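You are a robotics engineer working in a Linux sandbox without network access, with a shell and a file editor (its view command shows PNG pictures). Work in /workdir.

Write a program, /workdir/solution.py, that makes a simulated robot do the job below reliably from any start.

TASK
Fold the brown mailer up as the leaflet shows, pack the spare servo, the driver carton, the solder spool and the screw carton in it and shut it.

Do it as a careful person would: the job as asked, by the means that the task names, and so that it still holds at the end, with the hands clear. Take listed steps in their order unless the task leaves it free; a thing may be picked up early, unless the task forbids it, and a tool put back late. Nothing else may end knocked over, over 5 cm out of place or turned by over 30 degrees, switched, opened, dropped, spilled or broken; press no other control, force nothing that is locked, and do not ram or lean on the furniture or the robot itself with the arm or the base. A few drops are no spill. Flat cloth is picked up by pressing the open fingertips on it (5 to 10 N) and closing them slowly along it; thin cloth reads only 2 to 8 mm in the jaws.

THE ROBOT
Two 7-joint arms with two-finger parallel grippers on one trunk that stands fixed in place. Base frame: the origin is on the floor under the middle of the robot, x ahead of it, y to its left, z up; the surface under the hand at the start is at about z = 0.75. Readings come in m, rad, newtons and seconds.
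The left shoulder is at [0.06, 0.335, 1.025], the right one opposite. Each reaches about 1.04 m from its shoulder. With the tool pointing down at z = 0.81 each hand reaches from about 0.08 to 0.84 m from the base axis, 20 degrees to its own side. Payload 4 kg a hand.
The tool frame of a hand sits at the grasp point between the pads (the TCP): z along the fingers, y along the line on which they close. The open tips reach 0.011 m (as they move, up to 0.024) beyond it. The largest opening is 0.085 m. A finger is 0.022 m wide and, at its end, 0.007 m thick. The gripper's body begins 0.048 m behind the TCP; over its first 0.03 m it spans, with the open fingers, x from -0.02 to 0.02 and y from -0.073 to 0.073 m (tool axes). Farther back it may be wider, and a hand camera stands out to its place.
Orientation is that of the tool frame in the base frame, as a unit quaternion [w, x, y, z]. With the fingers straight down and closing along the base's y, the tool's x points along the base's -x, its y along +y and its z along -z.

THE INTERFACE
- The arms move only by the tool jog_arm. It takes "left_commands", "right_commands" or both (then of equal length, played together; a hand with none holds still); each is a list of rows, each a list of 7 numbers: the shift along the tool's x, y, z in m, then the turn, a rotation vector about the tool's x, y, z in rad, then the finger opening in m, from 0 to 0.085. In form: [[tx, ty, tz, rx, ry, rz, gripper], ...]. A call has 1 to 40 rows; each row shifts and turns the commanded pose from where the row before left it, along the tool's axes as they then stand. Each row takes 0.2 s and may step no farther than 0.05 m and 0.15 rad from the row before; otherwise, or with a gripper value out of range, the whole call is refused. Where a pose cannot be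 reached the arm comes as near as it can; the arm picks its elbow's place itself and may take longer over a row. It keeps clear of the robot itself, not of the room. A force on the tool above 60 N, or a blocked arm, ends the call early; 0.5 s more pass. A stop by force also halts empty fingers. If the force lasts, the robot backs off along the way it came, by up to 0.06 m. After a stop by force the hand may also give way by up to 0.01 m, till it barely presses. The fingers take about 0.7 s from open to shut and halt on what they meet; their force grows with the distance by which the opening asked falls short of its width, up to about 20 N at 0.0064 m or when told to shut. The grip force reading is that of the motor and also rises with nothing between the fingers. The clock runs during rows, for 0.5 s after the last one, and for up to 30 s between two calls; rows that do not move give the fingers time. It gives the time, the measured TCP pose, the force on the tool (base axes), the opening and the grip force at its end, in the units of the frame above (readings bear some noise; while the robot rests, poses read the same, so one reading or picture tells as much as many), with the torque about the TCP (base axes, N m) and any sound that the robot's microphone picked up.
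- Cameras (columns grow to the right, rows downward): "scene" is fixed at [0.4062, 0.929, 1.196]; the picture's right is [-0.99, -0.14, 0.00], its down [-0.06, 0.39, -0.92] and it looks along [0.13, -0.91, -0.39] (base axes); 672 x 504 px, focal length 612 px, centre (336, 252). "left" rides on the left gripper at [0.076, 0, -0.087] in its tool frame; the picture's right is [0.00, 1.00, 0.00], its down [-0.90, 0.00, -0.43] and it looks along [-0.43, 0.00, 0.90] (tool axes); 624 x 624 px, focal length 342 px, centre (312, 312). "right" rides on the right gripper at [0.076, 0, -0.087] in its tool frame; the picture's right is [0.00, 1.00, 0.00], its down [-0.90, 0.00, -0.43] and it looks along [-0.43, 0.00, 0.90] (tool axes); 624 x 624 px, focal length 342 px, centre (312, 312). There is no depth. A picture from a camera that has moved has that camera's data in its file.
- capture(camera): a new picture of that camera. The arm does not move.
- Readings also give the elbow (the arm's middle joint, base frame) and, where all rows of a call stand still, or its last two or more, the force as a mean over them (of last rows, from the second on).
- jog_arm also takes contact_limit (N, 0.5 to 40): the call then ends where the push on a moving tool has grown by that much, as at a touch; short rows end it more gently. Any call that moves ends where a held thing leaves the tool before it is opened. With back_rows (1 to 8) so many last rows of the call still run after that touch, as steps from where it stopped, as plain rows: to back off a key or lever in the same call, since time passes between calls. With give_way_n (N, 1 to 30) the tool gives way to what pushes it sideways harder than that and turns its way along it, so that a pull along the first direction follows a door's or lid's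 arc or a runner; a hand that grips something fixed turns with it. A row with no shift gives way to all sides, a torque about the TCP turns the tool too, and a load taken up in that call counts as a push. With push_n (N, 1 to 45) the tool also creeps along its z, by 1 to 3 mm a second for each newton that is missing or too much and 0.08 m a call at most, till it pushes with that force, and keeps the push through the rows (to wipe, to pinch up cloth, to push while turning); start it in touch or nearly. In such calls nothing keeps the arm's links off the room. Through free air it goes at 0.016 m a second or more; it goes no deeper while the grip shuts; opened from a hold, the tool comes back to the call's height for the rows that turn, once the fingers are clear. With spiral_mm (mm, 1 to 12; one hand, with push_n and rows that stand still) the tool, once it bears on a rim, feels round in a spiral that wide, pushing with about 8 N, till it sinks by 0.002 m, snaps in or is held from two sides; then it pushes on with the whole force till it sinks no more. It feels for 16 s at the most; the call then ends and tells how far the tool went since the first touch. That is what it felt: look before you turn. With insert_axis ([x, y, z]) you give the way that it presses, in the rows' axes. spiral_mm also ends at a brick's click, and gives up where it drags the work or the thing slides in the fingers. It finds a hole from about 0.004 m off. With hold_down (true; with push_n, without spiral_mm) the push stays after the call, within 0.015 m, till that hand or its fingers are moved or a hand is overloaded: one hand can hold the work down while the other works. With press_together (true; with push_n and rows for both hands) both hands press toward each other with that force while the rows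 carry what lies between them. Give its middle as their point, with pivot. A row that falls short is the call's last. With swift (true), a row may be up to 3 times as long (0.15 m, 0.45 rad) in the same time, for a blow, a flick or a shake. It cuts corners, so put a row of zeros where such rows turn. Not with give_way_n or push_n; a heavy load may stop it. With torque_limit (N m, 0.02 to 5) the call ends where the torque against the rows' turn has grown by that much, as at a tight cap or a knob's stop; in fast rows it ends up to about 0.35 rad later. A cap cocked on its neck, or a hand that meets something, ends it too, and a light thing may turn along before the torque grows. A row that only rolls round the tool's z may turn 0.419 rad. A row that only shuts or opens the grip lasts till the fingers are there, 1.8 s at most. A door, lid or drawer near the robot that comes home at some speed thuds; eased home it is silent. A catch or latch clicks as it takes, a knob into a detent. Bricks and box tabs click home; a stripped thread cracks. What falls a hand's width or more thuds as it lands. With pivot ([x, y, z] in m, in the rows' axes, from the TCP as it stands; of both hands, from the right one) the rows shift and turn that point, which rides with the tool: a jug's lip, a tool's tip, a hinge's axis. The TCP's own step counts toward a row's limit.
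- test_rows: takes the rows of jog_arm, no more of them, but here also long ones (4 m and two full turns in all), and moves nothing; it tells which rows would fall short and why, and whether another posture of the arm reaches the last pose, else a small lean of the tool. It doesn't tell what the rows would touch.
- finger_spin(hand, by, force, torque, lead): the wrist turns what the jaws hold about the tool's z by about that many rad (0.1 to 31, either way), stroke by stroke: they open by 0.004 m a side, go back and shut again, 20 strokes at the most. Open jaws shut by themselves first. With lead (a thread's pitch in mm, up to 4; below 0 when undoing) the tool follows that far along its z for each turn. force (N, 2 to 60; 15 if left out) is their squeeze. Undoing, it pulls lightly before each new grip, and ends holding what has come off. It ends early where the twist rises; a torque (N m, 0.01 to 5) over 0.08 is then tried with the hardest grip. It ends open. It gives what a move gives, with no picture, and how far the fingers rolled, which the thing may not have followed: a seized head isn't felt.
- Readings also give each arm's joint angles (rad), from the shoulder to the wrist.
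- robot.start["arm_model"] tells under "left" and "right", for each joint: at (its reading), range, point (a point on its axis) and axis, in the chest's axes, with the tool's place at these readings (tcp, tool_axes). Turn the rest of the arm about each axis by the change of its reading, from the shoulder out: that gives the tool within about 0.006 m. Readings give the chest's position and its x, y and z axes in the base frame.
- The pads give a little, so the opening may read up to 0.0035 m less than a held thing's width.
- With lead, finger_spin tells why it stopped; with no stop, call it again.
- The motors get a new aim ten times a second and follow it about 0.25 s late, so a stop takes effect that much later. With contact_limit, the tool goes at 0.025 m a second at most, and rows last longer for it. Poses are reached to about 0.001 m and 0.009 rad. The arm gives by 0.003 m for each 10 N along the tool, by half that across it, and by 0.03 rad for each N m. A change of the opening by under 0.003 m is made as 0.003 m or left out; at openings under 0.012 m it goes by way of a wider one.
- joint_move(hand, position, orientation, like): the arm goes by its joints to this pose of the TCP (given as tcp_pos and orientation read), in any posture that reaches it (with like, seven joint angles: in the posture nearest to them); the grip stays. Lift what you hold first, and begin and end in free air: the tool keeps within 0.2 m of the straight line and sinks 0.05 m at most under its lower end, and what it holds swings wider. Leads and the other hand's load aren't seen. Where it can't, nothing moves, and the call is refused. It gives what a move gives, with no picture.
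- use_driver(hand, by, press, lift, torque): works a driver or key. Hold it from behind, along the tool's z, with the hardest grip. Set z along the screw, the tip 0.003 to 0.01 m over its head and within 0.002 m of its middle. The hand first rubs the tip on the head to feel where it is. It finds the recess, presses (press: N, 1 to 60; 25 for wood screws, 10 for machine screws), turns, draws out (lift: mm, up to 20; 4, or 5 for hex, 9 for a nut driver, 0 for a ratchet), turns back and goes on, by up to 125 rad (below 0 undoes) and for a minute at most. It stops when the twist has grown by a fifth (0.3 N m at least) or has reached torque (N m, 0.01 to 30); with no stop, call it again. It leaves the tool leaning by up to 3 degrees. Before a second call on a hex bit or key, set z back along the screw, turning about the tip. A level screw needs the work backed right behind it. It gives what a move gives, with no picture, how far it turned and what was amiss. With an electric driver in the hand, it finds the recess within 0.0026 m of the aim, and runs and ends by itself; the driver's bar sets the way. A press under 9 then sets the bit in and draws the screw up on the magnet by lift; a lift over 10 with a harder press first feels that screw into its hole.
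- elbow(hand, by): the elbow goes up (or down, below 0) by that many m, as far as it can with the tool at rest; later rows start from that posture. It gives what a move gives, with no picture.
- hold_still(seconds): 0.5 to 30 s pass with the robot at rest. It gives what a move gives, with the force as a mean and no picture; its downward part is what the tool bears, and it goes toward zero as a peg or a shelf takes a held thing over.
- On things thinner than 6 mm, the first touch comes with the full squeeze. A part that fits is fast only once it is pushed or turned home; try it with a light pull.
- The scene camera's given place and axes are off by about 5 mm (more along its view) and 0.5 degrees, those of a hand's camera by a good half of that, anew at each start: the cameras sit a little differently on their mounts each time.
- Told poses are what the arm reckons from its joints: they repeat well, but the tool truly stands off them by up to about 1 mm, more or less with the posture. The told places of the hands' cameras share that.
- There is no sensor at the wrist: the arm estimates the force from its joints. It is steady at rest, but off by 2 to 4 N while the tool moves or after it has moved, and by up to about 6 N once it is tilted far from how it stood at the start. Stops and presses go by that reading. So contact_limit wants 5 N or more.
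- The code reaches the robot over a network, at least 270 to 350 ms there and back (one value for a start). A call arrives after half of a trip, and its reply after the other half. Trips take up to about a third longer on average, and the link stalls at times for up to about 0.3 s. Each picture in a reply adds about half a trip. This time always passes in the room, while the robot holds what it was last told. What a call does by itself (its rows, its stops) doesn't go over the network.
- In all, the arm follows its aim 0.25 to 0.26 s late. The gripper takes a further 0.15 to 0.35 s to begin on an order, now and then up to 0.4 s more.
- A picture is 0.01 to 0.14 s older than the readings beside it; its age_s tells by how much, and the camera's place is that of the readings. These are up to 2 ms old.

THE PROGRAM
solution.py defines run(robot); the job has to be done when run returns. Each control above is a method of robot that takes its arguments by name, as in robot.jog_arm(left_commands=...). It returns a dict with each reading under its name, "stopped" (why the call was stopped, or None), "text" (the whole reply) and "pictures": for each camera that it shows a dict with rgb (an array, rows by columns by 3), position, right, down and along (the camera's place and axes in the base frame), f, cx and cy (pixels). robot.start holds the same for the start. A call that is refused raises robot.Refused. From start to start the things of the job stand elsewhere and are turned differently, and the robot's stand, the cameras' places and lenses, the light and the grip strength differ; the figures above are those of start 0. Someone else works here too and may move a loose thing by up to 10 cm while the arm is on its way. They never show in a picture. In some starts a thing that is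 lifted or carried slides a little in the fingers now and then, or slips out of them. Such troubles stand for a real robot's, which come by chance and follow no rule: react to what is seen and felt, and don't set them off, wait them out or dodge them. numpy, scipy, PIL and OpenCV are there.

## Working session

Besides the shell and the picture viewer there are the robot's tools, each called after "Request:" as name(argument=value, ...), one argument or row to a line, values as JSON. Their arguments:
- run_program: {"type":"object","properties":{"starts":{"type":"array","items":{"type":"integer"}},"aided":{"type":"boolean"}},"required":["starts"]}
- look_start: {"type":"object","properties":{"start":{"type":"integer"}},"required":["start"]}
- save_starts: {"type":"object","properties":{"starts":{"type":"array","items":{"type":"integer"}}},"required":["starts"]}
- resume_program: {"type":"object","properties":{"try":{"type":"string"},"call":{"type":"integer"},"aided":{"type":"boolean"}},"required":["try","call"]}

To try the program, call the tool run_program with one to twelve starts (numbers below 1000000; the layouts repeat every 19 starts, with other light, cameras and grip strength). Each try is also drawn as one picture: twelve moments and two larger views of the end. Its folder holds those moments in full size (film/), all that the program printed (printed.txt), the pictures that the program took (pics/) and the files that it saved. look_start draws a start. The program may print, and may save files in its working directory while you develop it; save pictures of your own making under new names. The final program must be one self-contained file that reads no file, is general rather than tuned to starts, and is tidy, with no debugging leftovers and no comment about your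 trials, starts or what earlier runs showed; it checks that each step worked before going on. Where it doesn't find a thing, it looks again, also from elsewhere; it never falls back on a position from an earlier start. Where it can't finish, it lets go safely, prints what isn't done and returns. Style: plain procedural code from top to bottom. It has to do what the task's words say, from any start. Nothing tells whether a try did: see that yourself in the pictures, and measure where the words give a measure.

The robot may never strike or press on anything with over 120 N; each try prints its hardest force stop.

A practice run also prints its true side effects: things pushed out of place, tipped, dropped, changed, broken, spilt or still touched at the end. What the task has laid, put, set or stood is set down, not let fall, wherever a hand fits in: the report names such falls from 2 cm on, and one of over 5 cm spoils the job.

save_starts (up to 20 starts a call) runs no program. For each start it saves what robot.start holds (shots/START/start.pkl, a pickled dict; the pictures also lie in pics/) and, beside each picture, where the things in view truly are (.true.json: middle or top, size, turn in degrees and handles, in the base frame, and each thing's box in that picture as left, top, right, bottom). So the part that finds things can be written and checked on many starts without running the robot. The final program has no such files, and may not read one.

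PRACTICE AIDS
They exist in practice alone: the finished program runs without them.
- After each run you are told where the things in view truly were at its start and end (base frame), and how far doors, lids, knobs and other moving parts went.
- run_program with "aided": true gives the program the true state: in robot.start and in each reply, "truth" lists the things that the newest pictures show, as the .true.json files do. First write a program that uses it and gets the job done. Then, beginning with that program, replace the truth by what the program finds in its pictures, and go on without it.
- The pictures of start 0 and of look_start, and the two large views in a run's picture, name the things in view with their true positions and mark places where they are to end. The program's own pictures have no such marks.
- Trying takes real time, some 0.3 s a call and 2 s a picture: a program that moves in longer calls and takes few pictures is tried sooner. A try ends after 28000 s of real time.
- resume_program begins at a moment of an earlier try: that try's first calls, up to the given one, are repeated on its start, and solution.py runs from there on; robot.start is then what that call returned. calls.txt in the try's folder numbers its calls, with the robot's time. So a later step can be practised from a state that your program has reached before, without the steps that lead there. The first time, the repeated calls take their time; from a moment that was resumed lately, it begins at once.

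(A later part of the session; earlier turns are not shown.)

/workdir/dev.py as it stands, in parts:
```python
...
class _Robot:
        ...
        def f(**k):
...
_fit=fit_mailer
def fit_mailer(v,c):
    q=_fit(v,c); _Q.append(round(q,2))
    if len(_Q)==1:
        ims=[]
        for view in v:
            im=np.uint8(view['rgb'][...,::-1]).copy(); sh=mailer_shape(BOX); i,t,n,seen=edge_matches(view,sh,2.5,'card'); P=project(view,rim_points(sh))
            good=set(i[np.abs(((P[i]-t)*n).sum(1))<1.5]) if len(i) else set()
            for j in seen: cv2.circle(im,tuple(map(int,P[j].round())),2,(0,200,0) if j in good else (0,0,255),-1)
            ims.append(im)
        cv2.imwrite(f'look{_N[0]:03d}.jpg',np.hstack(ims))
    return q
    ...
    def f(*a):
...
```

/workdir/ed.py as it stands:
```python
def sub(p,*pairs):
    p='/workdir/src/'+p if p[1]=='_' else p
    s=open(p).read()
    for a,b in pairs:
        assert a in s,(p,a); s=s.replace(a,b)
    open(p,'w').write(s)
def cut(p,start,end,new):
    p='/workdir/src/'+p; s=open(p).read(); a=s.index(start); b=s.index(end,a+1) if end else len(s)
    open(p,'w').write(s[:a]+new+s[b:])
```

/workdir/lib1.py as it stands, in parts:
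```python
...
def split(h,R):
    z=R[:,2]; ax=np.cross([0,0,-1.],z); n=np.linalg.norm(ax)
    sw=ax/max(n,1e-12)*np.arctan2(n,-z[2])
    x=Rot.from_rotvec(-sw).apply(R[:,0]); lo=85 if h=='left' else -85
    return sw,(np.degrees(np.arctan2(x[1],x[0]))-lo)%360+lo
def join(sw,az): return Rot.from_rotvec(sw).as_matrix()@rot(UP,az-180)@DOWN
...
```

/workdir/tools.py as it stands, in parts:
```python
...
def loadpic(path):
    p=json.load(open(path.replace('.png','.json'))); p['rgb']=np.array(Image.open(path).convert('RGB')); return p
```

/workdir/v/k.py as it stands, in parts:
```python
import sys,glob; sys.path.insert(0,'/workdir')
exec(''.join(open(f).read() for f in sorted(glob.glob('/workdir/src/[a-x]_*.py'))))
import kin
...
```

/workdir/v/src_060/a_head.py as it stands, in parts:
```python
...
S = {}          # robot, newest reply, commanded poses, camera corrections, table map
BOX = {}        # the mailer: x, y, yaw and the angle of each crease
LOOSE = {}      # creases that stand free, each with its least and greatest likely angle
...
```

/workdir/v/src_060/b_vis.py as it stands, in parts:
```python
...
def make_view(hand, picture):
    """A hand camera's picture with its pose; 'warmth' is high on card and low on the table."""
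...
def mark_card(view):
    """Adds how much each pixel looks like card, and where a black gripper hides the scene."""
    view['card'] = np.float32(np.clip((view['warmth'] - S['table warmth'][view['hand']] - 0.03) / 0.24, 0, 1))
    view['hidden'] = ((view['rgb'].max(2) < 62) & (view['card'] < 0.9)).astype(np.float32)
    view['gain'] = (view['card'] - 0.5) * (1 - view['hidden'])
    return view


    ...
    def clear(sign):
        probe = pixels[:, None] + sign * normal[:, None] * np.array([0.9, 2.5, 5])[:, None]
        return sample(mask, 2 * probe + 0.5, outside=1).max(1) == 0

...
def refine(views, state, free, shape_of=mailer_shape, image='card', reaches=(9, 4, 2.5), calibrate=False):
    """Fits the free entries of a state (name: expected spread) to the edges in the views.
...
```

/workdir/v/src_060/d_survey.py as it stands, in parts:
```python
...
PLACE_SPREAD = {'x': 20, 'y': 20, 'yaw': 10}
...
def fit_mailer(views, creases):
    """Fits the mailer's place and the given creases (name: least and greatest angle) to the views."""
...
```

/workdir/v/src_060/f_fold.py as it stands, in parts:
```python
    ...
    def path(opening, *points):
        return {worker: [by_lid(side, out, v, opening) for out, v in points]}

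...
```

```bash
cd /workdir; echo; sed -n '/^#2/,/^#4/p' runs/060_start1/log.txt | cut -c1-170; echo; sed -n '/^#9/,/^#10/p' runs/060_start10/log.txt | cut -c1-170; echo;  sed -n '/^#7/,/^#8/p;/^#9/,/^#10/p' runs/060_start13/log.txt | cut -c1-170
```

```text
#2 fold up the front wall call 41 t=76
 look@45 q0.99 (331,161,-90)  err 2.0,0.2,0.4 | 
  press left [-1.9  5.8 29.5] [-1.  20.3  8. ]
  kinked [-0.6 20.5  8. ] F[-1.2  5.9 29.1] [ 23.8 -91.9  47.8] F[-1.7 -0.1  0.6]
 look@60 q0.7 (331,160,-89) FW~30 err 1.5,1.0,0.6 | FW=20
  press left [ 0.1  5.3 29.5] [-1.3 20.4  7.8]
  kinked [-1.4 20.3  7.8] F[-0.1  5.3 29.2] [ 24.7 -94.5  46. ] F[ 0.2 -4.2 -0.5]
 look@75 q0.82 (330,161,-89) FW~69 err 1.9,0.7,0.5 | FW=89 LFE=-18 RFE=-18
#3 fold up the back wall call 75 t=185
  press right [ 1.1 -1.1 13.9] [ -1.8 -12.5   5.9]
  kinked [ -4.2 234.2  48.4] F[-6.2 17.4 32.4] [ -4.8 -25.9   5.9] F[  0.1 -14.   13.5]
 look@92 q0.8 (329,159,-88) TF~29 LID~-0 err 2.7,-1.5,-0.3 | TF=32
  press right [ 1.1  0.2 14.5] [ -2.8 -11.2   5.7]
  kinked [ -2.1 223.4  30.4] F[0.5 8.7 1.6] [ -3.6 -14.2   5.8] F[-0.2 -2.8 15. ]
   !!104 stopped in row 3 (right hand): LTT
 look@108 q0.8 (328,159,-87) TF~43 LID~0 err 2.4,-1.0,-0.2 | TF=45
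  press right [ 0.9 -0.8 24.7] [167.6  -0.3   7.1]
   !!125 stopped in row 3 (right hand): LTT
 look@128 q0.55 (327,160,-87) BW~92 FW~81 err 1.1,-0.6,-0.0 | 
#4 fold in the left ears call 128 t=333

#9 pack the spare servo call 236 t=595
  spare @240 r330 err[3.  2.3] yaw0 L51 m1 f6
  spare @243 r150 err[1.3 0.3] yaw-0 L51 m1 f6
  spare @247 r60 err[1.8 3.5] yaw0 L52 m1 f6
  lower 25.9 [2.2, 1.6, -0.4]
  spare @254 r330 err[3.2 2.1] yaw1 L51 m1 f6
  spare @257 r150 err[2.  0.9] yaw1 L51 m1 f6
  lower 10.6 [1.1, 0.8, -1.3]
  spare @267 r330 err[3.6 2.1] yaw1 L51 m1 f6
  spare @270 r150 err[1.5 0.3] yaw0 L51 m1 f6
  lower 0.0 [1.0, 2.4, -1.4]
  g pick_up 54.1
 look@276 q0.99 (378,170,-89) BW~88 LID~-37 LOW~88 ROW~89 TF~56 err -0.6,-0.0,0.5 | LID=-39
  lower 5.1 [1.1, 1.0, 0.2]
 look@287 q0.9 (378,169,-90) BW~88 LID~-37 LOW~88 ROW~90 TF~53 err -0.4,0.4,0.3 | TF=52
  spare @288 r80 err[0.9 1.1] yaw0 L46 m1 f0 true[-28.5  24.7  13. ] 90 tilt0
#10 pack the driver carton call 288 t=682

#7 lock the right side wall and fold the right wing call 181 t=456
 look@184 q0.92 (382,168,-89) BW~90 LID~2 LOW~89 FW~91 err -0.3,1.0,0.1 | LBE=90
 look@189 q0.89 (376,320,-89) BW~91 LID~1 LOW~89 err 0.3,0.5,0.6 | 
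   lift195 right -0.32>-0.32 dt1.2 Fz 1>1 1>0
   lift197 right -0.32>-0.22 dt4.5 Fz 1>2 -0>1
   !!200 heard: click, click
  g roll_side 49.7
 look@207 q0.65 (377,320,-89) BW~94 LID~-12 LOW~89 ROW~66 err 0.7,-1.0,0.1 | BW=88 RIW=3 ROW=66
  g roll_side 9.2
 look@223 q0.76 (375,321,-88) BW~91 LID~4 LOW~89 ROW~88 err 0.3,-1.5,0.6 | RFE=90 RIW=100 ROW=90
  g fold_wing 7.2
   !!230 heard: click, click
 look@232 q0.95 (376,321,-88) BW~91 LID~-6 LOW~89 ROW~89 RLW~95 err 0.7,-0.8,0.6 | 
 look@236 q0.84 (376,324,-89) BW~90 LID~-5 LOW~88 ROW~88 err -0.8,0.2,-0.1 | RLW=98 RWT=80
#8 fold the left wing and the tuck flap call 236 t=615
#9 pack the spare servo call 262 t=679
  spare @266 r330 err[ 0.5 -1.7] yaw1 L51 m1 f6
  spare @268 r150 err[-1.7  0.9] yaw0 L51 m1 f6
  spare @270 r60 err[-1.1  3. ] yaw0 L51 m1 f6
  lower 0.0 [0.1, 0.4, -1.0]
  g pick_up 54.0
 look@273 q1.0 (383,170,-89) BW~90 LID~-38 LOW~88 ROW~90 TF~56 err -0.8,1.1,0.6 | LID=-39
   !!274 stopped in row 2 (right hand): LTT
 look@281 q0.9 (383,170,-90) BW~90 LID~-40 LOW~91 ROW~88 TF~35 err -0.8,0.7,0.4 | TF=52
  spare @282 r80 none true[ 441.1 -104.9   16. ] 96 tilt0
  spare @284 r330 err[ 0.5 -2. ] yaw-2 L51 m1 f6
  spare @287 r150 err[-0.9  0.9] yaw-0 L51 m1 f6
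  spare @290 r60 err[-0.5  3.3] yaw0 L51 m1 f6
  lower 6.0 [-0.1, -0.3, -0.3]
  spare @297 r330 err[ 0.2 -1.5] yaw-2 L51 m1 f6
  spare @299 r150 err[-1.2 -0.1] yaw-1 L51 m1 f6
  lower 0.0 [0.3, -0.5, 0.1]
  g pick_up 40.0
 look@303 q0.99 (383,170,-89) BW~89 LID~-38 LOW~88 ROW~89 TF~35 err -0.6,1.1,0.6 | 
   !!304 stopped in row 2 (right hand): LTT
 look@311 q0.91 (383,169,-90) BW~90 LID~-41 LOW~90 ROW~88 TF~41 err -0.5,0.7,0.4 | 
  spare @312 r80 none true[ 439.7 -104.1   16. ] 94 tilt0
  spare @314 r330 err[ 0.6 -0.9] yaw0 L52 m1 f6
  spare @317 r150 err[-1.3 -0.3] yaw-1 L50 m1 f6
  lower 0.0 [0.6, -0.6, 0.6]
  g pick_up 54.0
 look@322 q0.99 (383,170,-89) BW~89 LID~-38 LOW~88 ROW~89 TF~41 err -0.8,1.1,0.6 | 
  lower 3.5 [-0.6, -0.7, 1.0]
 look@333 q0.92 (383,170,-90) BW~90 LID~-41 LOW~90 ROW~88 TF~44 err -0.5,0.7,0.4 | 
  spare @334 r80 err[-0.9  1.3] yaw-2 L50 m1 f0 true[-28.3  22.5  13. ] 92 tilt0
#10 pack the driver carton call 334 t=797
```

```bash
cd /workdir && cat src/b_vis.py src/d_survey.py src/e_place.py
```

```text
# ---------------------------------------------------------------- seeing

def make_view(hand, picture):
    """A hand camera's picture with its pose; 'warmth' is high on card and low on the table."""
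    rgb = cv2.GaussianBlur(picture['rgb'].astype(np.float32), (0, 0), 0.7)
    return {'hand': hand, 'rgb': rgb, 'warmth': np.log(rgb[..., 0] + 4) - np.log(rgb[..., 2] + 4),
            'place': 1000 * np.array(picture['position']),
            'axes': np.column_stack([picture['right'], picture['down'], picture['along']]),
            'zoom': max(1, 330 / (1000 * picture['position'][2] - TABLE)),
            'f': picture['f'], 'centre': np.array([picture['cx'], picture['cy']]) - 0.5}


def mark_card(view):
    """Adds how much each pixel looks like card, and where a black gripper hides the scene."""
    view['card'] = np.float32(np.clip((view['warmth'] - S['table warmth'][view['hand']] - 0.03) / 0.24, 0, 1))
    view['hidden'] = ((view['rgb'].max(2) < 62) & (view['card'] < 0.9)).astype(np.float32)
    view['gain'] = (view['card'] - 0.5) * (1 - view['hidden'])
    return view


def camera_pose(view, mounts=None):
    mount = (mounts or S['mounts'])[view['hand']]
    return (view['place'] + view['axes'] @ mount[:3],
            view['axes'] @ Rotation.from_rotvec(mount[3:], degrees=True).as_matrix())


def project(view, points, mounts=None):
    place, axes = camera_pose(view, mounts)
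    local = (points - place) @ axes
    return view['centre'] + view['f'] * local[..., :2] / np.maximum(local[..., 2:], 20)


def sample(image, pixels, outside=0):
    flat = pixels.reshape(-1, pixels.shape[-2], 2).astype(np.float32)
    values = cv2.remap(image, flat, None, cv2.INTER_LINEAR, borderValue=(outside,) * 3)
    return values.reshape(pixels.shape[:-1] + image.shape[2:])


def silhouette(view, shape, scale=1):
    mask = np.zeros([scale * n for n in view['warmth'].shape], np.uint8)
    for corners, _, _ in shape:
        pixels = np.int32(np.round(((project(view, corners) + 0.5) * scale - 0.5) * 8))
        low, high = np.split(pixels, 2)
        sides = np.stack([low, np.roll(low, 1, 0), np.roll(high, 1, 0), high], 1)
        for face in (low, high, *sides):
            cv2.fillPoly(mask, [face], 1, shift=3)
    return mask


def agreement(views, box):
    """The card-coloured pixels in the mailer's silhouette, less the others."""
    shape = mailer_shape(box)
    return sum(view['gain'][silhouette(view, shape) > 0].sum() for view in views)


def rim_points(shape):
    return np.vstack([part[1] for part in shape])


def contour(view, shape):
    """The rim points that lie on the silhouette: their indices, pixels and outward normals."""
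    pixels = project(view, rim_points(shape))
    way = project(view, np.vstack([part[2] for part in shape])) - pixels
    normal = way[:, ::-1] * (1, -1) / (np.linalg.norm(way, axis=1, keepdims=True) + 1e-9)
    mask = silhouette(view, shape, 2)

    def clear(sign):
        probe = pixels[:, None] + sign * normal[:, None] * np.array([0.9, 2.5, 5])[:, None]
        return sample(mask, 2 * probe + 0.5, outside=1).max(1) == 0

    ahead, behind = clear(1), clear(-1)
    index = np.flatnonzero(ahead != behind)
    return index, pixels[index], normal[index] * np.where(ahead[index], 1, -1)[:, None]


def edge_matches(view, shape, reach, image):
    """Where the picture's edges cross the contour's normals, and which contour points are in sight."""
    index, pixels, normal = contour(view, shape)
    if len(index) == 0:
        return index, pixels, normal, index
    normal = normal * view['zoom']
    steps = np.arange(-reach - 2.5, reach + 2.6, 0.5)
    probe = pixels[:, None] + normal[:, None] * steps[:, None]
    across = normal[:, None, ::-1] * (1.2, -1.2)
    profile = sum(sample(view[image], probe + k * across) for k in (-1, 0, 1)) / 3
    kernel = np.array([1, 1, 1, 1, 1, 0, -1, -1, -1, -1, -1]) / 5
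    fall = np.lib.stride_tricks.sliding_window_view(profile, 11, 1) @ kernel
    best = np.clip(fall.argmax(1), 1, fall.shape[1] - 2)
    a, b, c = (fall[np.arange(len(best)), best + k] for k in (-1, 0, 1))
    offset = steps[best + 5] + 0.25 * np.clip((a - c) / np.minimum(a - 2 * b + c, -1e-6), -2, 2)
    target = pixels + normal * offset[:, None]
    beside = target[:, None] + normal[:, None] * np.array([-3, 3])[:, None]
    in_sight = sample(view['hidden'], beside, outside=1).max(1) < 0.5
    found = in_sight & (b > 0.4) & (b >= np.maximum(a, c))
    return index[found], target[found], normal[found] / view['zoom'] ** 2, index[in_sight]


def refine(views, state, free, shape_of=mailer_shape, image='card', reaches=(9, 4, 2.5), calibrate=False):
    """Fits the free entries of a state (name: expected spread) to the edges in the views.

    With calibrate, the cameras' mounts are fitted too. Returns the share of the contour that fits.
    """
    names = list(free)
    prior = np.r_[[state[n] for n in names], np.zeros(12 * calibrate)]
    spread = np.r_[[free[n] for n in names], [3, 3, 3, 0.4, 0.4, 0.4] * 2 * calibrate]
    x = np.r_[prior[:len(names)], *[S['mounts'][h] for h in HANDS if calibrate]]

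    def unpack(x):
        mounts = dict(zip(HANDS, x[-12:].reshape(2, 6))) if calibrate else S['mounts']
        return {**state, **dict(zip(names, x))}, mounts

    def misfit(x):
        trial, mounts = unpack(x)
        points = rim_points(shape_of(trial))
        return np.concatenate([((project(view, points[i], mounts) - target) * normal).sum(1)
                               for view, (i, target, normal, _) in zip(views, matches)]
                              + [2 * (x - prior) / spread])

    for reach in reaches:
        shape = shape_of(state)
        matches = [edge_matches(view, shape, reach, image) for view in views]
        x = least_squares(misfit, x, loss='cauchy', f_scale=reach / 3, x_scale=spread, max_nfev=12).x
        fitted, S['mounts'] = unpack(x)
        state.update(fitted)
    return (np.abs(misfit(x)[:-len(x)]) < 1.5).sum() / max(30, sum(len(m[3]) for m in matches))


def search(views, box, span, turn, pitch=6):
    """Moves the mailer to where, within a span and a turn, its contour parts card from table best."""
    shape = mailer_shape(box)
    origin = box_frame(box)[0]
    steps = np.arange(-span, span + 1, pitch)
    shifts = np.stack(np.meshgrid(steps, steps, [0]), -1).reshape(-1, 1, 3)
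    turns = np.arange(-turn, turn + 1, 3)
    score = np.zeros((len(turns), len(shifts)))
    for view in views:
        index, _, normal = contour(view, shape)
        every = max(1, len(index) // 80)
        points, normal = rim_points(shape)[index[::every]], normal[::every]
        place, axes = camera_pose(view)
        outward = 7 * normal @ axes[:, :2].T
        for k, angle in enumerate(turns if len(index) else ()):
            for sign in (-1, 1):
                moved = (points + sign * outward - origin) @ rot(UP, angle).T + origin + shifts
                score[k] -= sign * sample(view['gain'], project(view, moved)).sum(1)
    k, n = np.unravel_index(score.argmax(), score.shape)
    box.update(x=box['x'] + shifts[n, 0, 0], y=box['y'] + shifts[n, 0, 1], yaw=wrap(box['yaw'] + turns[k]))


def top_view(view, image, xs, ys, z=TABLE):
    """An image laid flat on the table: rows follow xs, columns ys."""
    grid = np.stack(np.meshgrid(xs, ys, [z], indexing='ij'), -1)[:, :, 0]
    return sample(image, project(view, grid))


# ---------------------------------------------------------------- finding the mailer and the free room

LOOKOUTS = {'left': (380, 250, 1200), 'right': (380, -130, 1200)}
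POSTURES = {'left': [-0.66, 0.26, -1.22, 1.23, 0.25, 1.81, 2.65], 'right': [0.98, 0.17, 0.55, 1.19, -0.09, 1.8, 2.69]}
MAP_X, MAP_Y = np.arange(0, 900, 3.0), np.arange(-480, 720, 3.0)
PLACE_SPREAD = {'x': 20, 'y': 20, 'yaw': 10}


def take_view(hand):
    return make_view(hand, S['robot'].capture(camera=hand)['pictures'][hand])


def middle_of_blank():
    origin, axes = box_frame()
    return origin + axes @ (0, 45, 0)


def overhead():
    """Poses from which both cameras see all of the mailer."""
    x, y, _ = middle_of_blank()
    x, y = np.clip(x, 340, 470), np.clip(y, 60, 220)
    return {'left': [table_pose(x, y + 160, 240, 85)], 'right': [table_pose(x, y - 140, 240, 85)]}


def fit_mailer(views, creases):
    """Fits the mailer's place and the given creases (name: least and greatest angle) to the views."""
    for name, (low, high) in creases.items():
        now = np.clip(BOX[name], low, high)
        angles = np.r_[np.arange(now, low - 1, -4), np.arange(now + 4, high + 1, 4)]
        score = np.array([agreement(views, {**BOX, name: angle}) for angle in angles])
        BOX[name] = angles[np.argmax(score - 2 * np.abs(angles - now))]
    return refine(views, BOX, {**PLACE_SPREAD, **dict.fromkeys(creases, 10)})


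def look(creases=None, hands=HANDS):
    """Finds the mailer anew from where the hands are. Tells whether it lay where it was thought to."""
    before = dict(BOX)
    for attempt in range(3):
        views = [mark_card(take_view(hand)) for hand in hands]
        fits = []
        for span, turn in ((0, 0), (36, 15), (132, 60 * (attempt + 1))):
            BOX.update(before)
            if span:
                search(views, BOX, span, turn)
            fits.append((fit_mailer(views, {**LOOSE, **(creases or {})}), dict(BOX)))
            if fits[-1][0] > 0.75:
                break
        quality, best = max(fits, key=lambda fit: fit[0])
        if quality > 0.5:
            BOX.update(best)
            return np.hypot(BOX['x'] - before['x'], BOX['y'] - before['y']) + abs(wrap(BOX['yaw'] - before['yaw'])) < 8
        BOX.update(before)
        move({hand: [raised(hand, 200 + 40 * attempt)] for hand in hands}, settle=1)
    raise Trouble('the mailer cannot be made out')


def find_blank(views):
    """The flat blank is the largest patch of card colour."""
    card = sum(top_view(view, view['card'], MAP_X, MAP_Y) for view in views) > 0.6
    card = cv2.morphologyEx(np.uint8(card), cv2.MORPH_OPEN, np.ones((7, 7)))
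    count, _, stats, centres = cv2.connectedComponentsWithStats(card)
    if count < 2:
        return False
    column, row = centres[1 + stats[1:, cv2.CC_STAT_AREA].argmax()].astype(int)
    BOX.update(x=MAP_X[row], y=MAP_Y[column], yaw=0)
    search(views, BOX, 84, 180)
    return refine(views, BOX, PLACE_SPREAD, reaches=(12, 6, 4)) > 0.25


def views_all_round():
    """Pictures of the blank with each wrist turned three ways; they tell how the cameras sit."""
    x, y, _ = middle_of_blank()
    x, views = np.clip(x, 380, 460), []
    for hand, other, side, y in (('left', 'right', 1, np.clip(y, 120, 300)), ('right', 'left', -1, np.clip(y, 0, 110))):
        move({other: [table_pose(380, y - side * 320, 380, 85)]})
        for turn, height in ((0, 235), (90, 270), (180, 235)):
            move({hand: [table_pose(x, y, height, 85, 180 + side * turn)]}, settle=1)
            views.append(mark_card(take_view(hand)))
        move({hand: [table_pose(380, y + side * 260, 380, 85)]})
    return views


def steepness(view):
    light = cv2.GaussianBlur(np.log(view['rgb'] + 8), (0, 0), 1)
    return np.hypot(cv2.Sobel(light, -1, 1, 0), cv2.Sobel(light, -1, 0, 1)).max(2) / 8


def near_edge(views, blank):
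    """The table's near edge is the last long line across the map before the blank's middle."""
    line, seen = 0, 0
    for view in views:
        counts = ~blank & (np.abs(MAP_Y - 60) < 420) & (top_view(view, view['rgb'], MAP_X, MAP_Y).max(2) > 0)
        line += np.where(counts, np.minimum(top_view(view, steepness(view), MAP_X, MAP_Y), 0.025), 0).sum(1)
        seen += counts.sum(1)
    rows = np.flatnonzero((line > 0.018 * seen) & (seen > 40) & (MAP_X < BOX['x']))
    if len(rows) == 0:
        raise Trouble('the edge of the table was not found')
    return MAP_X[rows[-1]] - 6


def map_table(views):
    """Notes the table's near edge and how far each spot is from anything that stands on the table."""
    blank = np.zeros((len(MAP_X), len(MAP_Y)), np.uint8)
    for corners, _, _ in mailer_shape(BOX):
        cv2.fillPoly(blank, [np.int32(np.round((corners[:len(corners) // 2, 1::-1] - (MAP_Y[0], MAP_X[0])) / 3))], 1)
    blank = cv2.dilate(blank, cv2.getStructuringElement(cv2.MORPH_ELLIPSE, (9, 9))) > 0
    S['edge'] = near_edge(views[:2], blank)
    on_table = (MAP_X > S['edge'] + 12)[:, None]
    free, teal = blank | ~on_table, np.zeros_like(blank)
    for view in views:
        tint = view['warmth'] - S['table warmth'][view['hand']]
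        plain = (steepness(view) < 0.02) & (tint > -0.08) & (tint < 0.12) & (view['hidden'] == 0)
        bare = np.uint8((top_view(view, np.float32(plain), MAP_X, MAP_Y) > 0.9) & on_table)
        _, parts = cv2.connectedComponents(cv2.morphologyEx(bare, cv2.MORPH_OPEN, np.ones((3, 3))), connectivity=4)
        free |= np.isin(parts, parts[blank & (parts > 0)])
        teal |= (top_view(view, np.float32((tint < -0.4) & (view['hidden'] == 0)), MAP_X, MAP_Y) > 0.9) & on_table
    _, things, stats, _ = cv2.connectedComponentsWithStats(np.uint8(~free | (teal & blank)))
    taken = (things > 0) & (stats[things, cv2.CC_STAT_AREA] > 60)
    for shoulder in SHOULDERS.values():
        taken |= np.hypot(MAP_X[:, None] - shoulder[0], MAP_Y - shoulder[1]) < 70
    inside, outside = (cv2.distanceTransform(np.uint8(m), cv2.DIST_L2, 5) for m in (taken, ~taken))
    S['room'] = 3 * (outside - inside)


def room(points):
    """The distance from table points to the nearest thing that is in the way."""
    rows = np.clip(((points[..., 0] - MAP_X[0]) / 3 + 0.5).astype(int), 0, len(MAP_X) - 1)
    columns = np.clip(((points[..., 1] - MAP_Y[0]) / 3 + 0.5).astype(int), 0, len(MAP_Y) - 1)
    return S['room'][rows, columns]


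def survey():
    for hand in HANDS:
        take_reply(S['robot'].joint_move(hand=hand, position=[c / 1000 for c in LOOKOUTS[hand]],
                                         orientation=[0, 0, 1, 0], like=POSTURES[hand]))
    S['aim'] = {hand: (*measured(hand), 85) for hand in HANDS}
    for ahead in (0, 50, -40):
        move({hand: [(np.add(LOOKOUTS[hand], (ahead, 0, 0)), DOWN, 85)] for hand in HANDS}, settle=1)
        S['mounts'] = {hand: np.zeros(6) for hand in HANDS}
        views = [take_view(hand) for hand in HANDS]
        S['table warmth'] = {view['hand']: np.percentile(top_view(view, view['warmth'], MAP_X[100:205], MAP_Y[110:290]), 35)
                             for view in views}
        if not find_blank([mark_card(view) for view in views]):
            continue
        views += views_all_round()
        if refine(views, BOX, PLACE_SPREAD, reaches=(12, 5, 2.5, 2.5), calibrate=True) > 0.8:
            return map_table(views)
    raise Trouble('the flat mailer was not found')


# ---------------------------------------------------------------- sliding the blank into place

WORK_YAW = -90
# Opposite corners between an ear and a side wall, for the left and the right fingertips.
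CAGES = [((su * 130, sv * 55), (-su * 130, -sv * 55)) for su in (-1, 1) for sv in (-1, 1)]
FLAT_OUTLINE = np.vstack([along_outline(panel[3], 14)[0] for name, panel in PANELS.items() if name != 'base'])


def turned_flat(points, yaw):
    return np.asarray(points, float) @ rot(UP, yaw)[:2, :2].T


def best_station(needed, wish, least_x):
    """The place nearest the wished one where the needed points (mailer's frame) have room."""
    places = np.stack(np.meshgrid(np.arange(least_x, 480, 4.0), np.arange(130, 320, 4.0)), -1).reshape(-1, 2)
    lack = np.maximum(0, 6 - room(places[:, None] + turned_flat(needed, WORK_YAW))).max(1)
    return places[np.argmin(20 * lack + np.linalg.norm(places - wish, axis=1))]


def in_corner(corner, yaw, gap):
    """From the blank's middle to shut, upright fingertips that stand a gap off both edges of a corner."""
    normals = turned_flat(np.diag(np.sign(corner)), yaw)
    return turned_flat(corner, yaw) + (np.abs(normals) @ (11, 7) + gap) @ normals


def cage_margin(cage, yaw, places):
    """By how much both hands have table, room and reach when the blank lies at these places."""
    offsets = [in_corner(corner, yaw, 4) for corner in cage]
    margin = offsets[0][1] - offsets[1][1]
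    for hand, offset in zip(HANDS, offsets):
        tip = places + offset
        out = np.linalg.norm(tip - SHOULDERS[hand], axis=-1)
        for limit in (tip[..., 0] - S['edge'] - 8, room(tip) - 12, room(tip + (22, 0)) - 12, out - 230, 730 - out):
            margin = np.minimum(margin, limit)
    return margin


def plan_slides(station):
    """The cheapest way to the station from each state (cage, yaw, x, y) of a grid."""
    axes = (np.arange(-180, 180, 5), station[0] + np.arange(-120, 230, 12), station[1] + np.arange(-300, 230, 12))
    places = np.stack(np.meshgrid(*axes[1:], indexing='ij'), -1)
    cost, allowed = [], []
    for yaw in axes[0]:
        outline = places[:, :, None] + turned_flat(FLAT_OUTLINE, yaw)
        clear, overhang = room(outline).min(2), np.maximum(0, S['edge'] - outline[..., 0].min(2))
        borne = places[..., 0] + turned_flat((0, 45), yaw)[0] > S['edge'] + 45
        cost.append(1 + (np.maximum(0, 20 - clear) / 4) ** 2 + overhang / 60)
        allowed.append([(cage_margin(cage, yaw, places) > 6) & borne & (clear > -20) for cage in CAGES])
    allowed = np.swapaxes(allowed, 0, 1)
    allowed[:, :, -1] = allowed[:, :, :, -1] = False
    cost = np.broadcast_to(cost, allowed.shape).ravel()
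    nodes, links = np.arange(allowed.size).reshape(allowed.shape), []
    steps = [(0, a - 1, b - 1, c - 1) for a, b, c in np.ndindex(3, 3, 3)][14:] + [(k, 0, 0, 0) for k in (1, 2)]
    for step in steps:
        both = allowed & np.roll(allowed, step, (0, 1, 2, 3))
        a, b = nodes[both], np.roll(nodes, step, (0, 1, 2, 3))[both]
        length = np.linalg.norm(np.multiply(step[1:], (16, 12, 12)))
        links.append((a, b, length * (cost[a] + cost[b]) / 2 + 400 * bool(step[0])))
    a, b, weight = map(np.concatenate, zip(*links))
    goals = nodes[:, (WORK_YAW + 180) // 5, 10, 25]
    distance, following, _ = dijkstra(csr_matrix((weight, (a, b)), (nodes.size,) * 2), directed=False,
                                      indices=goals, return_predecessors=True, min_only=True)
    return axes, distance.reshape(nodes.shape), following


def next_slide(plan):
    """The cage and the path (yaw, x, y) of the first slide from where the blank lies."""
    axes, distance, following = plan
    here = np.array([BOX['yaw'], BOX['x'], BOX['y']])
    away = np.sqrt((3 * wrap(axes[0] - here[0]))[:, None, None] ** 2
                   + (axes[1] - here[1])[:, None] ** 2 + (axes[2] - here[2]) ** 2)
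    margins = np.array([cage_margin(cage, here[0], here[1:]) for cage in CAGES]).reshape(-1, 1, 1, 1)
    total = np.where((away < 30) & (margins > -4), distance + 25 * away + 300 * np.maximum(0, -margins), np.inf)
    if not np.isfinite(total.min()):
        raise Trouble('there is no free way to slide the blank')
    node, path = total.argmin(), [here]
    cage = np.unravel_index(node, total.shape)[0]
    while node >= 0 and np.unravel_index(node, total.shape)[0] == cage:
        path.append([axis[i] for axis, i in zip(axes, np.unravel_index(node, total.shape)[1:])])
        node = following[node]
    path = np.array(path)
    path[:, 0] = np.unwrap(path[:, 0], period=360)
    path[1:-1] = (path[:-2] + path[1:-1] + path[2:]) / 3
    return CAGES[cage], path


def caged(cage, path, gap, heights):
    return {hand: [table_pose(*(state[1:] + in_corner(corner, state[0], gap)), height)
                   for state in path for height in heights] for hand, corner in zip(HANDS, cage)}


def place_blank():
    """Slides the blank, held between two fingertips, to where there is room to fold it.

    The fingertips bear lightly on the table, or they would ride up on the card.
    """
    fingers = [(u, v) for u in (-15, 15) for v in (300, -140)]
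    station = best_station(np.vstack([1.03 * FLAT_OUTLINE, fingers]), (370, 150), S['edge'] + 130)
    plan = plan_slides(station)
    for n in range(12):
        off = np.array([BOX['x'] - station[0], BOX['y'] - station[1], wrap(BOX['yaw'] - WORK_YAW)])
        if (np.abs(off) < np.array([5, 10, 4]) * (1 + n / 3)).all():
            return
        cage, path = next_slide(plan)
        move(caged(cage, path[:1], 7, (130, 50)), settle=1)
        if look():
            path[0] = path[0, 0] + wrap(BOX['yaw'] - path[0, 0]), BOX['x'], BOX['y']
            move(caged(cage, path[:1], 7, (10,)), step=20)
            move(caged(cage, path[:1], 7, (-2, -2)), step=6)
            move(caged(cage, path[:1], 0, (-2,)), step=4)
            move(caged(cage, path, 0, (-2,)), step=22, settle=1)
            BOX.update(zip(('yaw', 'x', 'y'), path[-1]))
            move(caged(cage, path[-1:], 7, (-2, -2, 20)), step=10)
        move({hand: [raised(hand, 130)] + path for hand, path in overhead().items()}, settle=1)
        look()
    raise Trouble('the blank could not be slid into place')
```

```bash
cd /workdir && ls runs/060_start7 | head -50 | tr '\n' ' '; python3 -c "
import cv2,numpy as np
a=cv2.imread('runs/060_start7/look236.jpg');b=cv2.imread('runs/060_start11/look237.jpg')
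cv2.imwrite('v/t.jpg',cv2.resize(np.vstack([a,b]),None,fx=0.8,fy=0.8))"
```

```text
calls.txt film film.png log.txt look034.jpg look042.jpg look046.jpg look062.jpg look080.jpg look100.jpg look103.jpg look108.jpg look118.jpg look122.jpg look125.jpg look130.jpg look140.jpg look144.jpg look147.jpg look152.jpg look167.jpg look171.jpg look174.jpg look179.jpg look197.jpg look206.jpg look210.jpg look213.jpg look218.jpg look227.jpg look232.jpg look236.jpg look239.jpg look244.jpg look260.jpg look264.jpg look276.jpg look310.jpg look336.jpg look362.jpg look388.jpg pics printed.txt solution.py state0.txt state1.txt state2.txt state3.txt state4.txt state5.txt 
```

View /workdir/v/t.jpg

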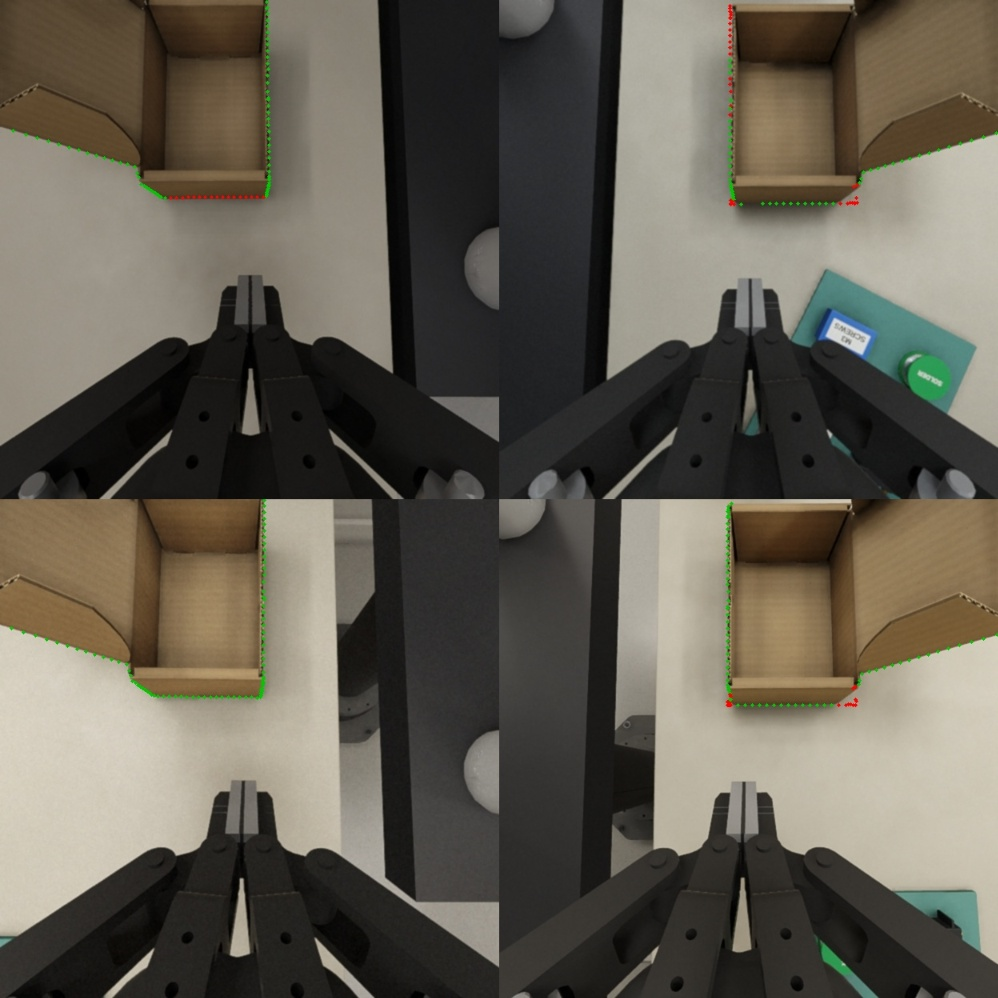

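```bash
cd /workdir && ls runs/060_start7/pics | sed -n '1,200p' | tr '\n' ' ' | cut -c1-600; echo; cat runs/060_start7/pics/$(ls runs/060_start7/pics | grep json | sed -n 12p) | cut -c1-500; cat tools.py | head -40; sed -n '230,240p' runs/060_start7/calls.txt | cut -c1-120
```

```text
000_left.json 000_left.png 000_right.json 000_right.png 000_scene.json 000_scene.png 005_left.json 005_left.png 006_right.json 006_right.png 010_left.json 010_left.png 013_left.json 013_left.png 015_left.json 015_left.png 023_right.json 023_right.png 027_right.json 027_right.png 031_right.json 031_right.png 043_left.json 043_left.png 044_right.json 044_right.png 053_left.json 053_left.png 054_right.json 054_right.png 058_left.json 058_left.png 059_right.json 059_right.png 079_left.json 079_left.png 080_right.json 080_right.png 102_left.json 102_left.png 103_right.json 103_right.png 128_left.js

{"position": [0.3627, 0.2774, 0.9103], "right": [0.0017, 1.0, 0.0], "down": [0.9019, -0.0016, 0.432], "along": [0.4319, -0.0008, -0.9019], "f": 342.0, "cx": 312.0, "cy": 312.0, "age_s": 0.048}
import pickle,json,numpy as np,cv2
from PIL import Image
def load(s): return pickle.load(open(f'/workdir/shots/{s}/start.pkl','rb'))
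def truth(s):
    T={}
    for c in ['scene','left','right']:
        for t in json.load(open(f'/workdir/shots/{s}/pics/000_{c}.true.json'))['things']: T[t['name']]=t
    return T
def proj(p,P):
    d=np.asarray(P,float)-np.asarray(p['position'])
    z=d@np.asarray(p['along'])
    return np.stack([p['cx']+p['f']*(d@np.asarray(p['right']))/z,p['cy']+p['f']*(d@np.asarray(p['down']))/z],-1)
def rect(p,o,ex,ey,xs,ys):
    X,Y=np.meshgrid(xs,ys)
    P=np.asarray(o)+X[...,None]*np.asarray(ex)+Y[...,None]*np.asarray(ey)
    uv=proj(p,P).astype(np.float32)-0.5
    return cv2.remap(p['rgb'],uv[...,0],uv[...,1],cv2.INTER_CUBIC)
def loadpic(path):
    p=json.load(open(path.replace('.png','.json'))); p['rgb']=np.array(Image.open(path).convert('RGB')); return p
230 593.2 s jog_arm
231 597.6 s jog_arm
232 598.0 s capture
233 601.9 s jog_arm
234 603.5 s jog_arm
235 603.8 s capture
236 604.4 s capture
237 608.7 s jog_arm
238 609.0 s capture
239 609.6 s capture
240 612.6 s jog_arm
```

```bash
cd /workdir && python3 - <<'E'
from ed import sub
sub('src/d_survey.py',('''to the views."""
    for name, (low, high) in creases.items():''','''to the views."""
    refine(views, BOX, PLACE_SPREAD, reaches=(6, 3))
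    for name, (low, high) in creases.items():'''))
sub('dev.py',('''def fit_mailer(v,c):
    q=_fit(v,c)''','''def fit_mailer(v,c):
    if not _Q: pickle.dump((_N[0],dict(BOX),c,S['mounts'],S['table warmth'],[(w['hand'],w['place']) for w in v],{n:t for n,t in _T.items() if n.startswith('brown')}),open('looks.pkl','ab'))
    q=_fit(v,c)'''))
E
cat > v/lk.py <<'E'
import sys,glob,pickle,zlib,base64,json,time
sys.path.insert(0,'/workdir')
exec(''.join(open(f).read() for f in sorted(glob.glob('/workdir/src/[a-x]_*.py'))))
from tools import loadpic
def state(run,k):
    s,b,n=pickle.loads(zlib.decompress(base64.b64decode(open(f'/workdir/runs/{run}/state{k}.txt').read())))
    LOOSE.clear(); LOOSE.update(s.pop('loose',{})); S.update(s); BOX.update(b)
def pics_at(run,call,n=2):
    caps=[l.split() for l in open(f'/workdir/runs/{run}/calls.txt') if 'capture' in l]
    k=[int(c[0]) for c in caps].index(call)
    files=sorted(f for f in glob.glob(f'/workdir/runs/{run}/pics/*.png') if '/000_' not in f)
    return [mark_card(make_view(f.split('_')[-1][:-4],loadpic(f))) for f in files[k-n+1:k+1]]
E
cat > v/t1.py <<'E'
exec(open('/workdir/v/lk.py').read())
for run,call,k,b,cr in (('060_start7',236,8,dict(x=375,y=173,yaw=-90),{}),('060_start11',237,8,dict(x=378,y=171,yaw=-90),{}),('060_start1',75,2,dict(x=331,y=160,yaw=-89,front=87),{'front':(0,110)})):
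    state(run,k); BOX.update(b)
    if k==8: BOX.update({'lid':-40,'flap':56,('wing',-1):95,'back':91,('outer',1):88}); LOOSE.update(lid=(-60,-20),flap=(35,75))
    else: BOX.update({('front ear',-1):-8,('front ear',1):-8})
    v=pics_at(run,call); t=time.time()
    q=fit_mailer(v,{**LOOSE,**cr}); print(run,round(q,2),{k:round(BOX[k],1) for k in ['x','y','yaw',*LOOSE,*cr]},time.time()-t)
E
python3 v/t1.py; cp runs/060_start1/look075.jpg v/t.jpg
```

```text
060_start7 0.82 {'x': np.float64(374.8), 'y': np.float64(170.0), 'yaw': np.float64(-89.3), 'back': np.float64(87.9), 'lid': np.float64(-37.9), ('outer', -1): np.float64(86.4), ('outer', 1): np.float64(88.2), 'flap': np.float64(56.0)} 0.4548211097717285
060_start11 1.0 {'x': np.float64(378.2), 'y': np.float64(169.0), 'yaw': np.float64(-90.3), 'back': np.float64(87.8), 'lid': np.float64(-37.6), ('outer', -1): np.float64(87.9), ('outer', 1): np.float64(87.9), 'flap': np.float64(56.0)} 0.3950374126434326
060_start1 0.82 {'x': np.float64(329.7), 'y': np.float64(161.1), 'yaw': np.float64(-89.5), 'front': np.float64(70.7)} 0.23915529251098633
```

View /workdir/v/t.jpg

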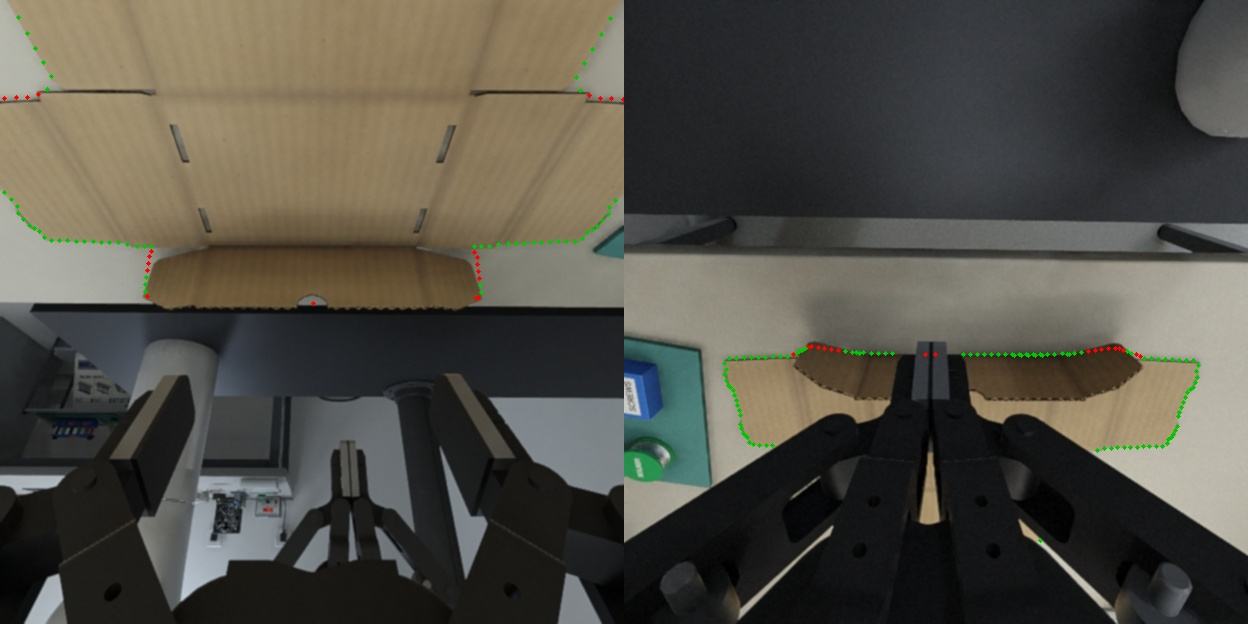

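```bash
cd /workdir && for s in 9 13 7; do sed -n '/^#0/,/^#2/p' runs/060_start$s/log.txt | cut -c1-120; done; grep -h "MOVED" runs/05[34]_*/log.txt | cut -c1-100; grep -h -B1 -A1 "r60 none\|r150 none" runs/0{53,54,60}_*/log.txt | cut -c1-100 | head -30; ls runs/060_start7/pics/*true* 2>/dev/null | head -3
```

```text
#0 find the flat mailer call 0 t=0
 edge 237.0 err 0.6,-0.5,0.5 | 
#1 slide it to where there is room call 28 t=69
 look@33 q0.93 (456,71,5)  err 0.5,-0.3,0.7 | 
 look@41 q0.87 (361,154,-88) MOVED  err 0.6,0.3,-0.1 | 
 look@44 q0.93 (361,154,-88)  err 1.0,0.3,-0.2 | 
 look@52 q0.89 (367,150,-88)  err 1.3,0.3,-0.2 | 
#2 fold up the front wall call 52 t=106
#0 find the flat mailer call 0 t=0
 edge 189.0 err 0.2,-0.4,0.1 | 
#1 slide it to where there is room call 27 t=58
 look@33 q0.9 (351,163,28)  err 0.6,-0.5,-0.2 | 
 look@41 q0.96 (405,142,-14)  err 1.3,-0.1,0.1 | 
 look@44 q0.97 (405,141,-14)  err 1.0,-0.5,-0.2 | 
 look@52 q0.95 (336,136,-90) MOVED  err 0.3,1.2,0.2 | 
#2 fold up the front wall call 52 t=101
#0 find the flat mailer call 0 t=0
 edge 186.0 err -0.1,0.1,-0.6 | 
#1 slide it to where there is room call 28 t=57
 look@34 q0.79 (323,163,-108)  err -1.3,0.3,-0.1 | 
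 look@42 q0.92 (315,193,-90)  err 0.0,-0.4,0.1 | 
#2 fold up the front wall call 42 t=79
 look@41 q0.93 (421,157,-89) MOVED  err 0.6,0.0,0.4 | 
 look@362 q0.7 (315,174,-70) MOVED BW~81 LID~19 LOW~90 ROW~74 TF~43 err 0.0,0.1,0.1 | RIW=90 RLW=-6 
 look@390 q0.64 (304,188,-49) MOVED BW~91 LID~37 LOW~89 ROW~75 TF~46 err 0.8,0.3,-0.5 | LWT=82 LID=4
 look@448 q0.31 (304,188,-49) MOVED BW~91 LID~37 LOW~89 TF~46 ROW~75 err 0.8,0.3,-0.5 | 
 look@459 q0.31 (304,188,-49) MOVED BW~91 LID~37 LOW~89 TF~46 ROW~75 err 0.8,0.3,-0.5 | 
 look@470 q0.34 (304,188,-49) MOVED BW~91 LID~37 LOW~89 TF~46 ROW~75 err 0.8,0.3,-0.5 | 
 look@494 q0.32 (304,188,-49) MOVED BW~91 LID~37 LOW~89 TF~46 ROW~75 err 0.8,0.3,-0.5 | 
 look@505 q0.31 (304,188,-49) MOVED BW~91 LID~37 LOW~89 TF~46 ROW~75 err 0.8,0.3,-0.5 | 
 look@516 q0.31 (304,188,-49) MOVED BW~91 LID~37 LOW~89 TF~46 ROW~75 err 0.8,0.3,-0.5 | 
 look@353 q0.94 (363,175,-91) MOVED BW~91 LID~91 LOW~87 ROW~88 TF~90 err 0.7,-0.6,-0.6 | 
 look@41 q0.93 (374,158,-90) MOVED  err -1.5,-0.4,-0.2 | 
 look@343 q0.21 (379,167,-90) MOVED BW~88 LID~-37 LOW~88 ROW~88 TF~42 err -0.7,78.9,-11.6 | LID=-7 T
 look@353 q0.78 (300,168,-78) MOVED BW~91 LID~-9 LOW~88 ROW~90 TF~41 err -1.5,0.4,0.3 | 
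 look@370 q0.8 (279,179,-55) MOVED BW~90 LID~34 LOW~87 ROW~89 TF~58 err -0.2,0.4,-0.6 | RLW=-14 TF=5
 look@333 q0.97 (323,178,-89) MOVED BW~89 LID~7 LOW~89 ROW~90 TF~33 err -0.4,0.5,0.2 | LID=22 TF=53
 look@350 q0.86 (318,186,-87) MOVED BW~91 LID~49 LOW~64 ROW~88 TF~37 err 0.2,-0.2,0.1 | LID=48 RLW=9
 look@379 q0.94 (338,194,-86) MOVED BW~90 LID~53 LOW~88 ROW~88 TF~35 err -0.1,-0.8,0.3 | LID=51 RLW=
 look@399 q0.5 (338,194,-86) MOVED BW~91 LID~51 LOW~88 ROW~88 TF~34 err -0.1,-0.7,0.0 | 
 look@41 q0.95 (424,151,-93) MOVED  err -1.0,0.0,0.5 | 
 look@52 q0.95 (424,151,-92) MOVED  err -1.1,-0.2,-0.3 | 
 look@63 q0.95 (424,151,-92) MOVED  err -1.1,-0.2,-0.4 | 
 look@74 q0.94 (424,151,-92) MOVED  err -1.0,0.2,0.6 | 
 look@85 q0.95 (424,151,-92) MOVED  err -1.0,0.1,0.5 | 
 look@96 q0.94 (424,151,-92) MOVED  err -0.9,0.1,0.5 | 
 look@107 q0.95 (424,151,-92) MOVED  err -0.8,0.0,0.5 | 
 look@118 q0.94 (424,151,-92) MOVED  err -1.0,-0.0,0.6 | 
 look@129 q0.95 (424,151,-92) MOVED  err -0.8,0.1,0.6 | 
 look@140 q0.94 (424,151,-92) MOVED  err -1.1,-0.0,0.6 | 
 look@151 q0.95 (424,151,-92) MOVED  err -1.0,0.1,0.5 | 
 look@162 q0.95 (424,151,-92) MOVED  err -1.1,0.1,0.6 | 
 look@484 q0.91 (329,199,-76) MOVED BW~92 LID~44 LOW~85 ROW~83 TF~65 err -0.4,1.4,0.0 | LID=45 RLW=-
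 look@504 q0.33 (329,199,-76) MOVED BW~91 LID~44 LOW~88 ROW~84 TF~63 err -0.7,1.1,-0.0 | 
 look@522 q0.48 (329,199,-76) MOVED BW~91 LID~44 LOW~88 ROW~85 TF~63 err -1.0,0.9,0.0 | 
 look@540 q0.34 (329,199,-76) MOVED BW~91 LID~44 LOW~88 ROW~84 TF~62 err -0.9,1.0,-0.0 | 
  solder@310 r150 err[ 1.  -0.5] yaw-63 L40 m1 f6
  solder@312 r60 none true[287.1  42.   15. ] -88 tilt0
  solder@314 r330 err[ 0.1 -0.8] yaw-83 L42 m1 f6
```

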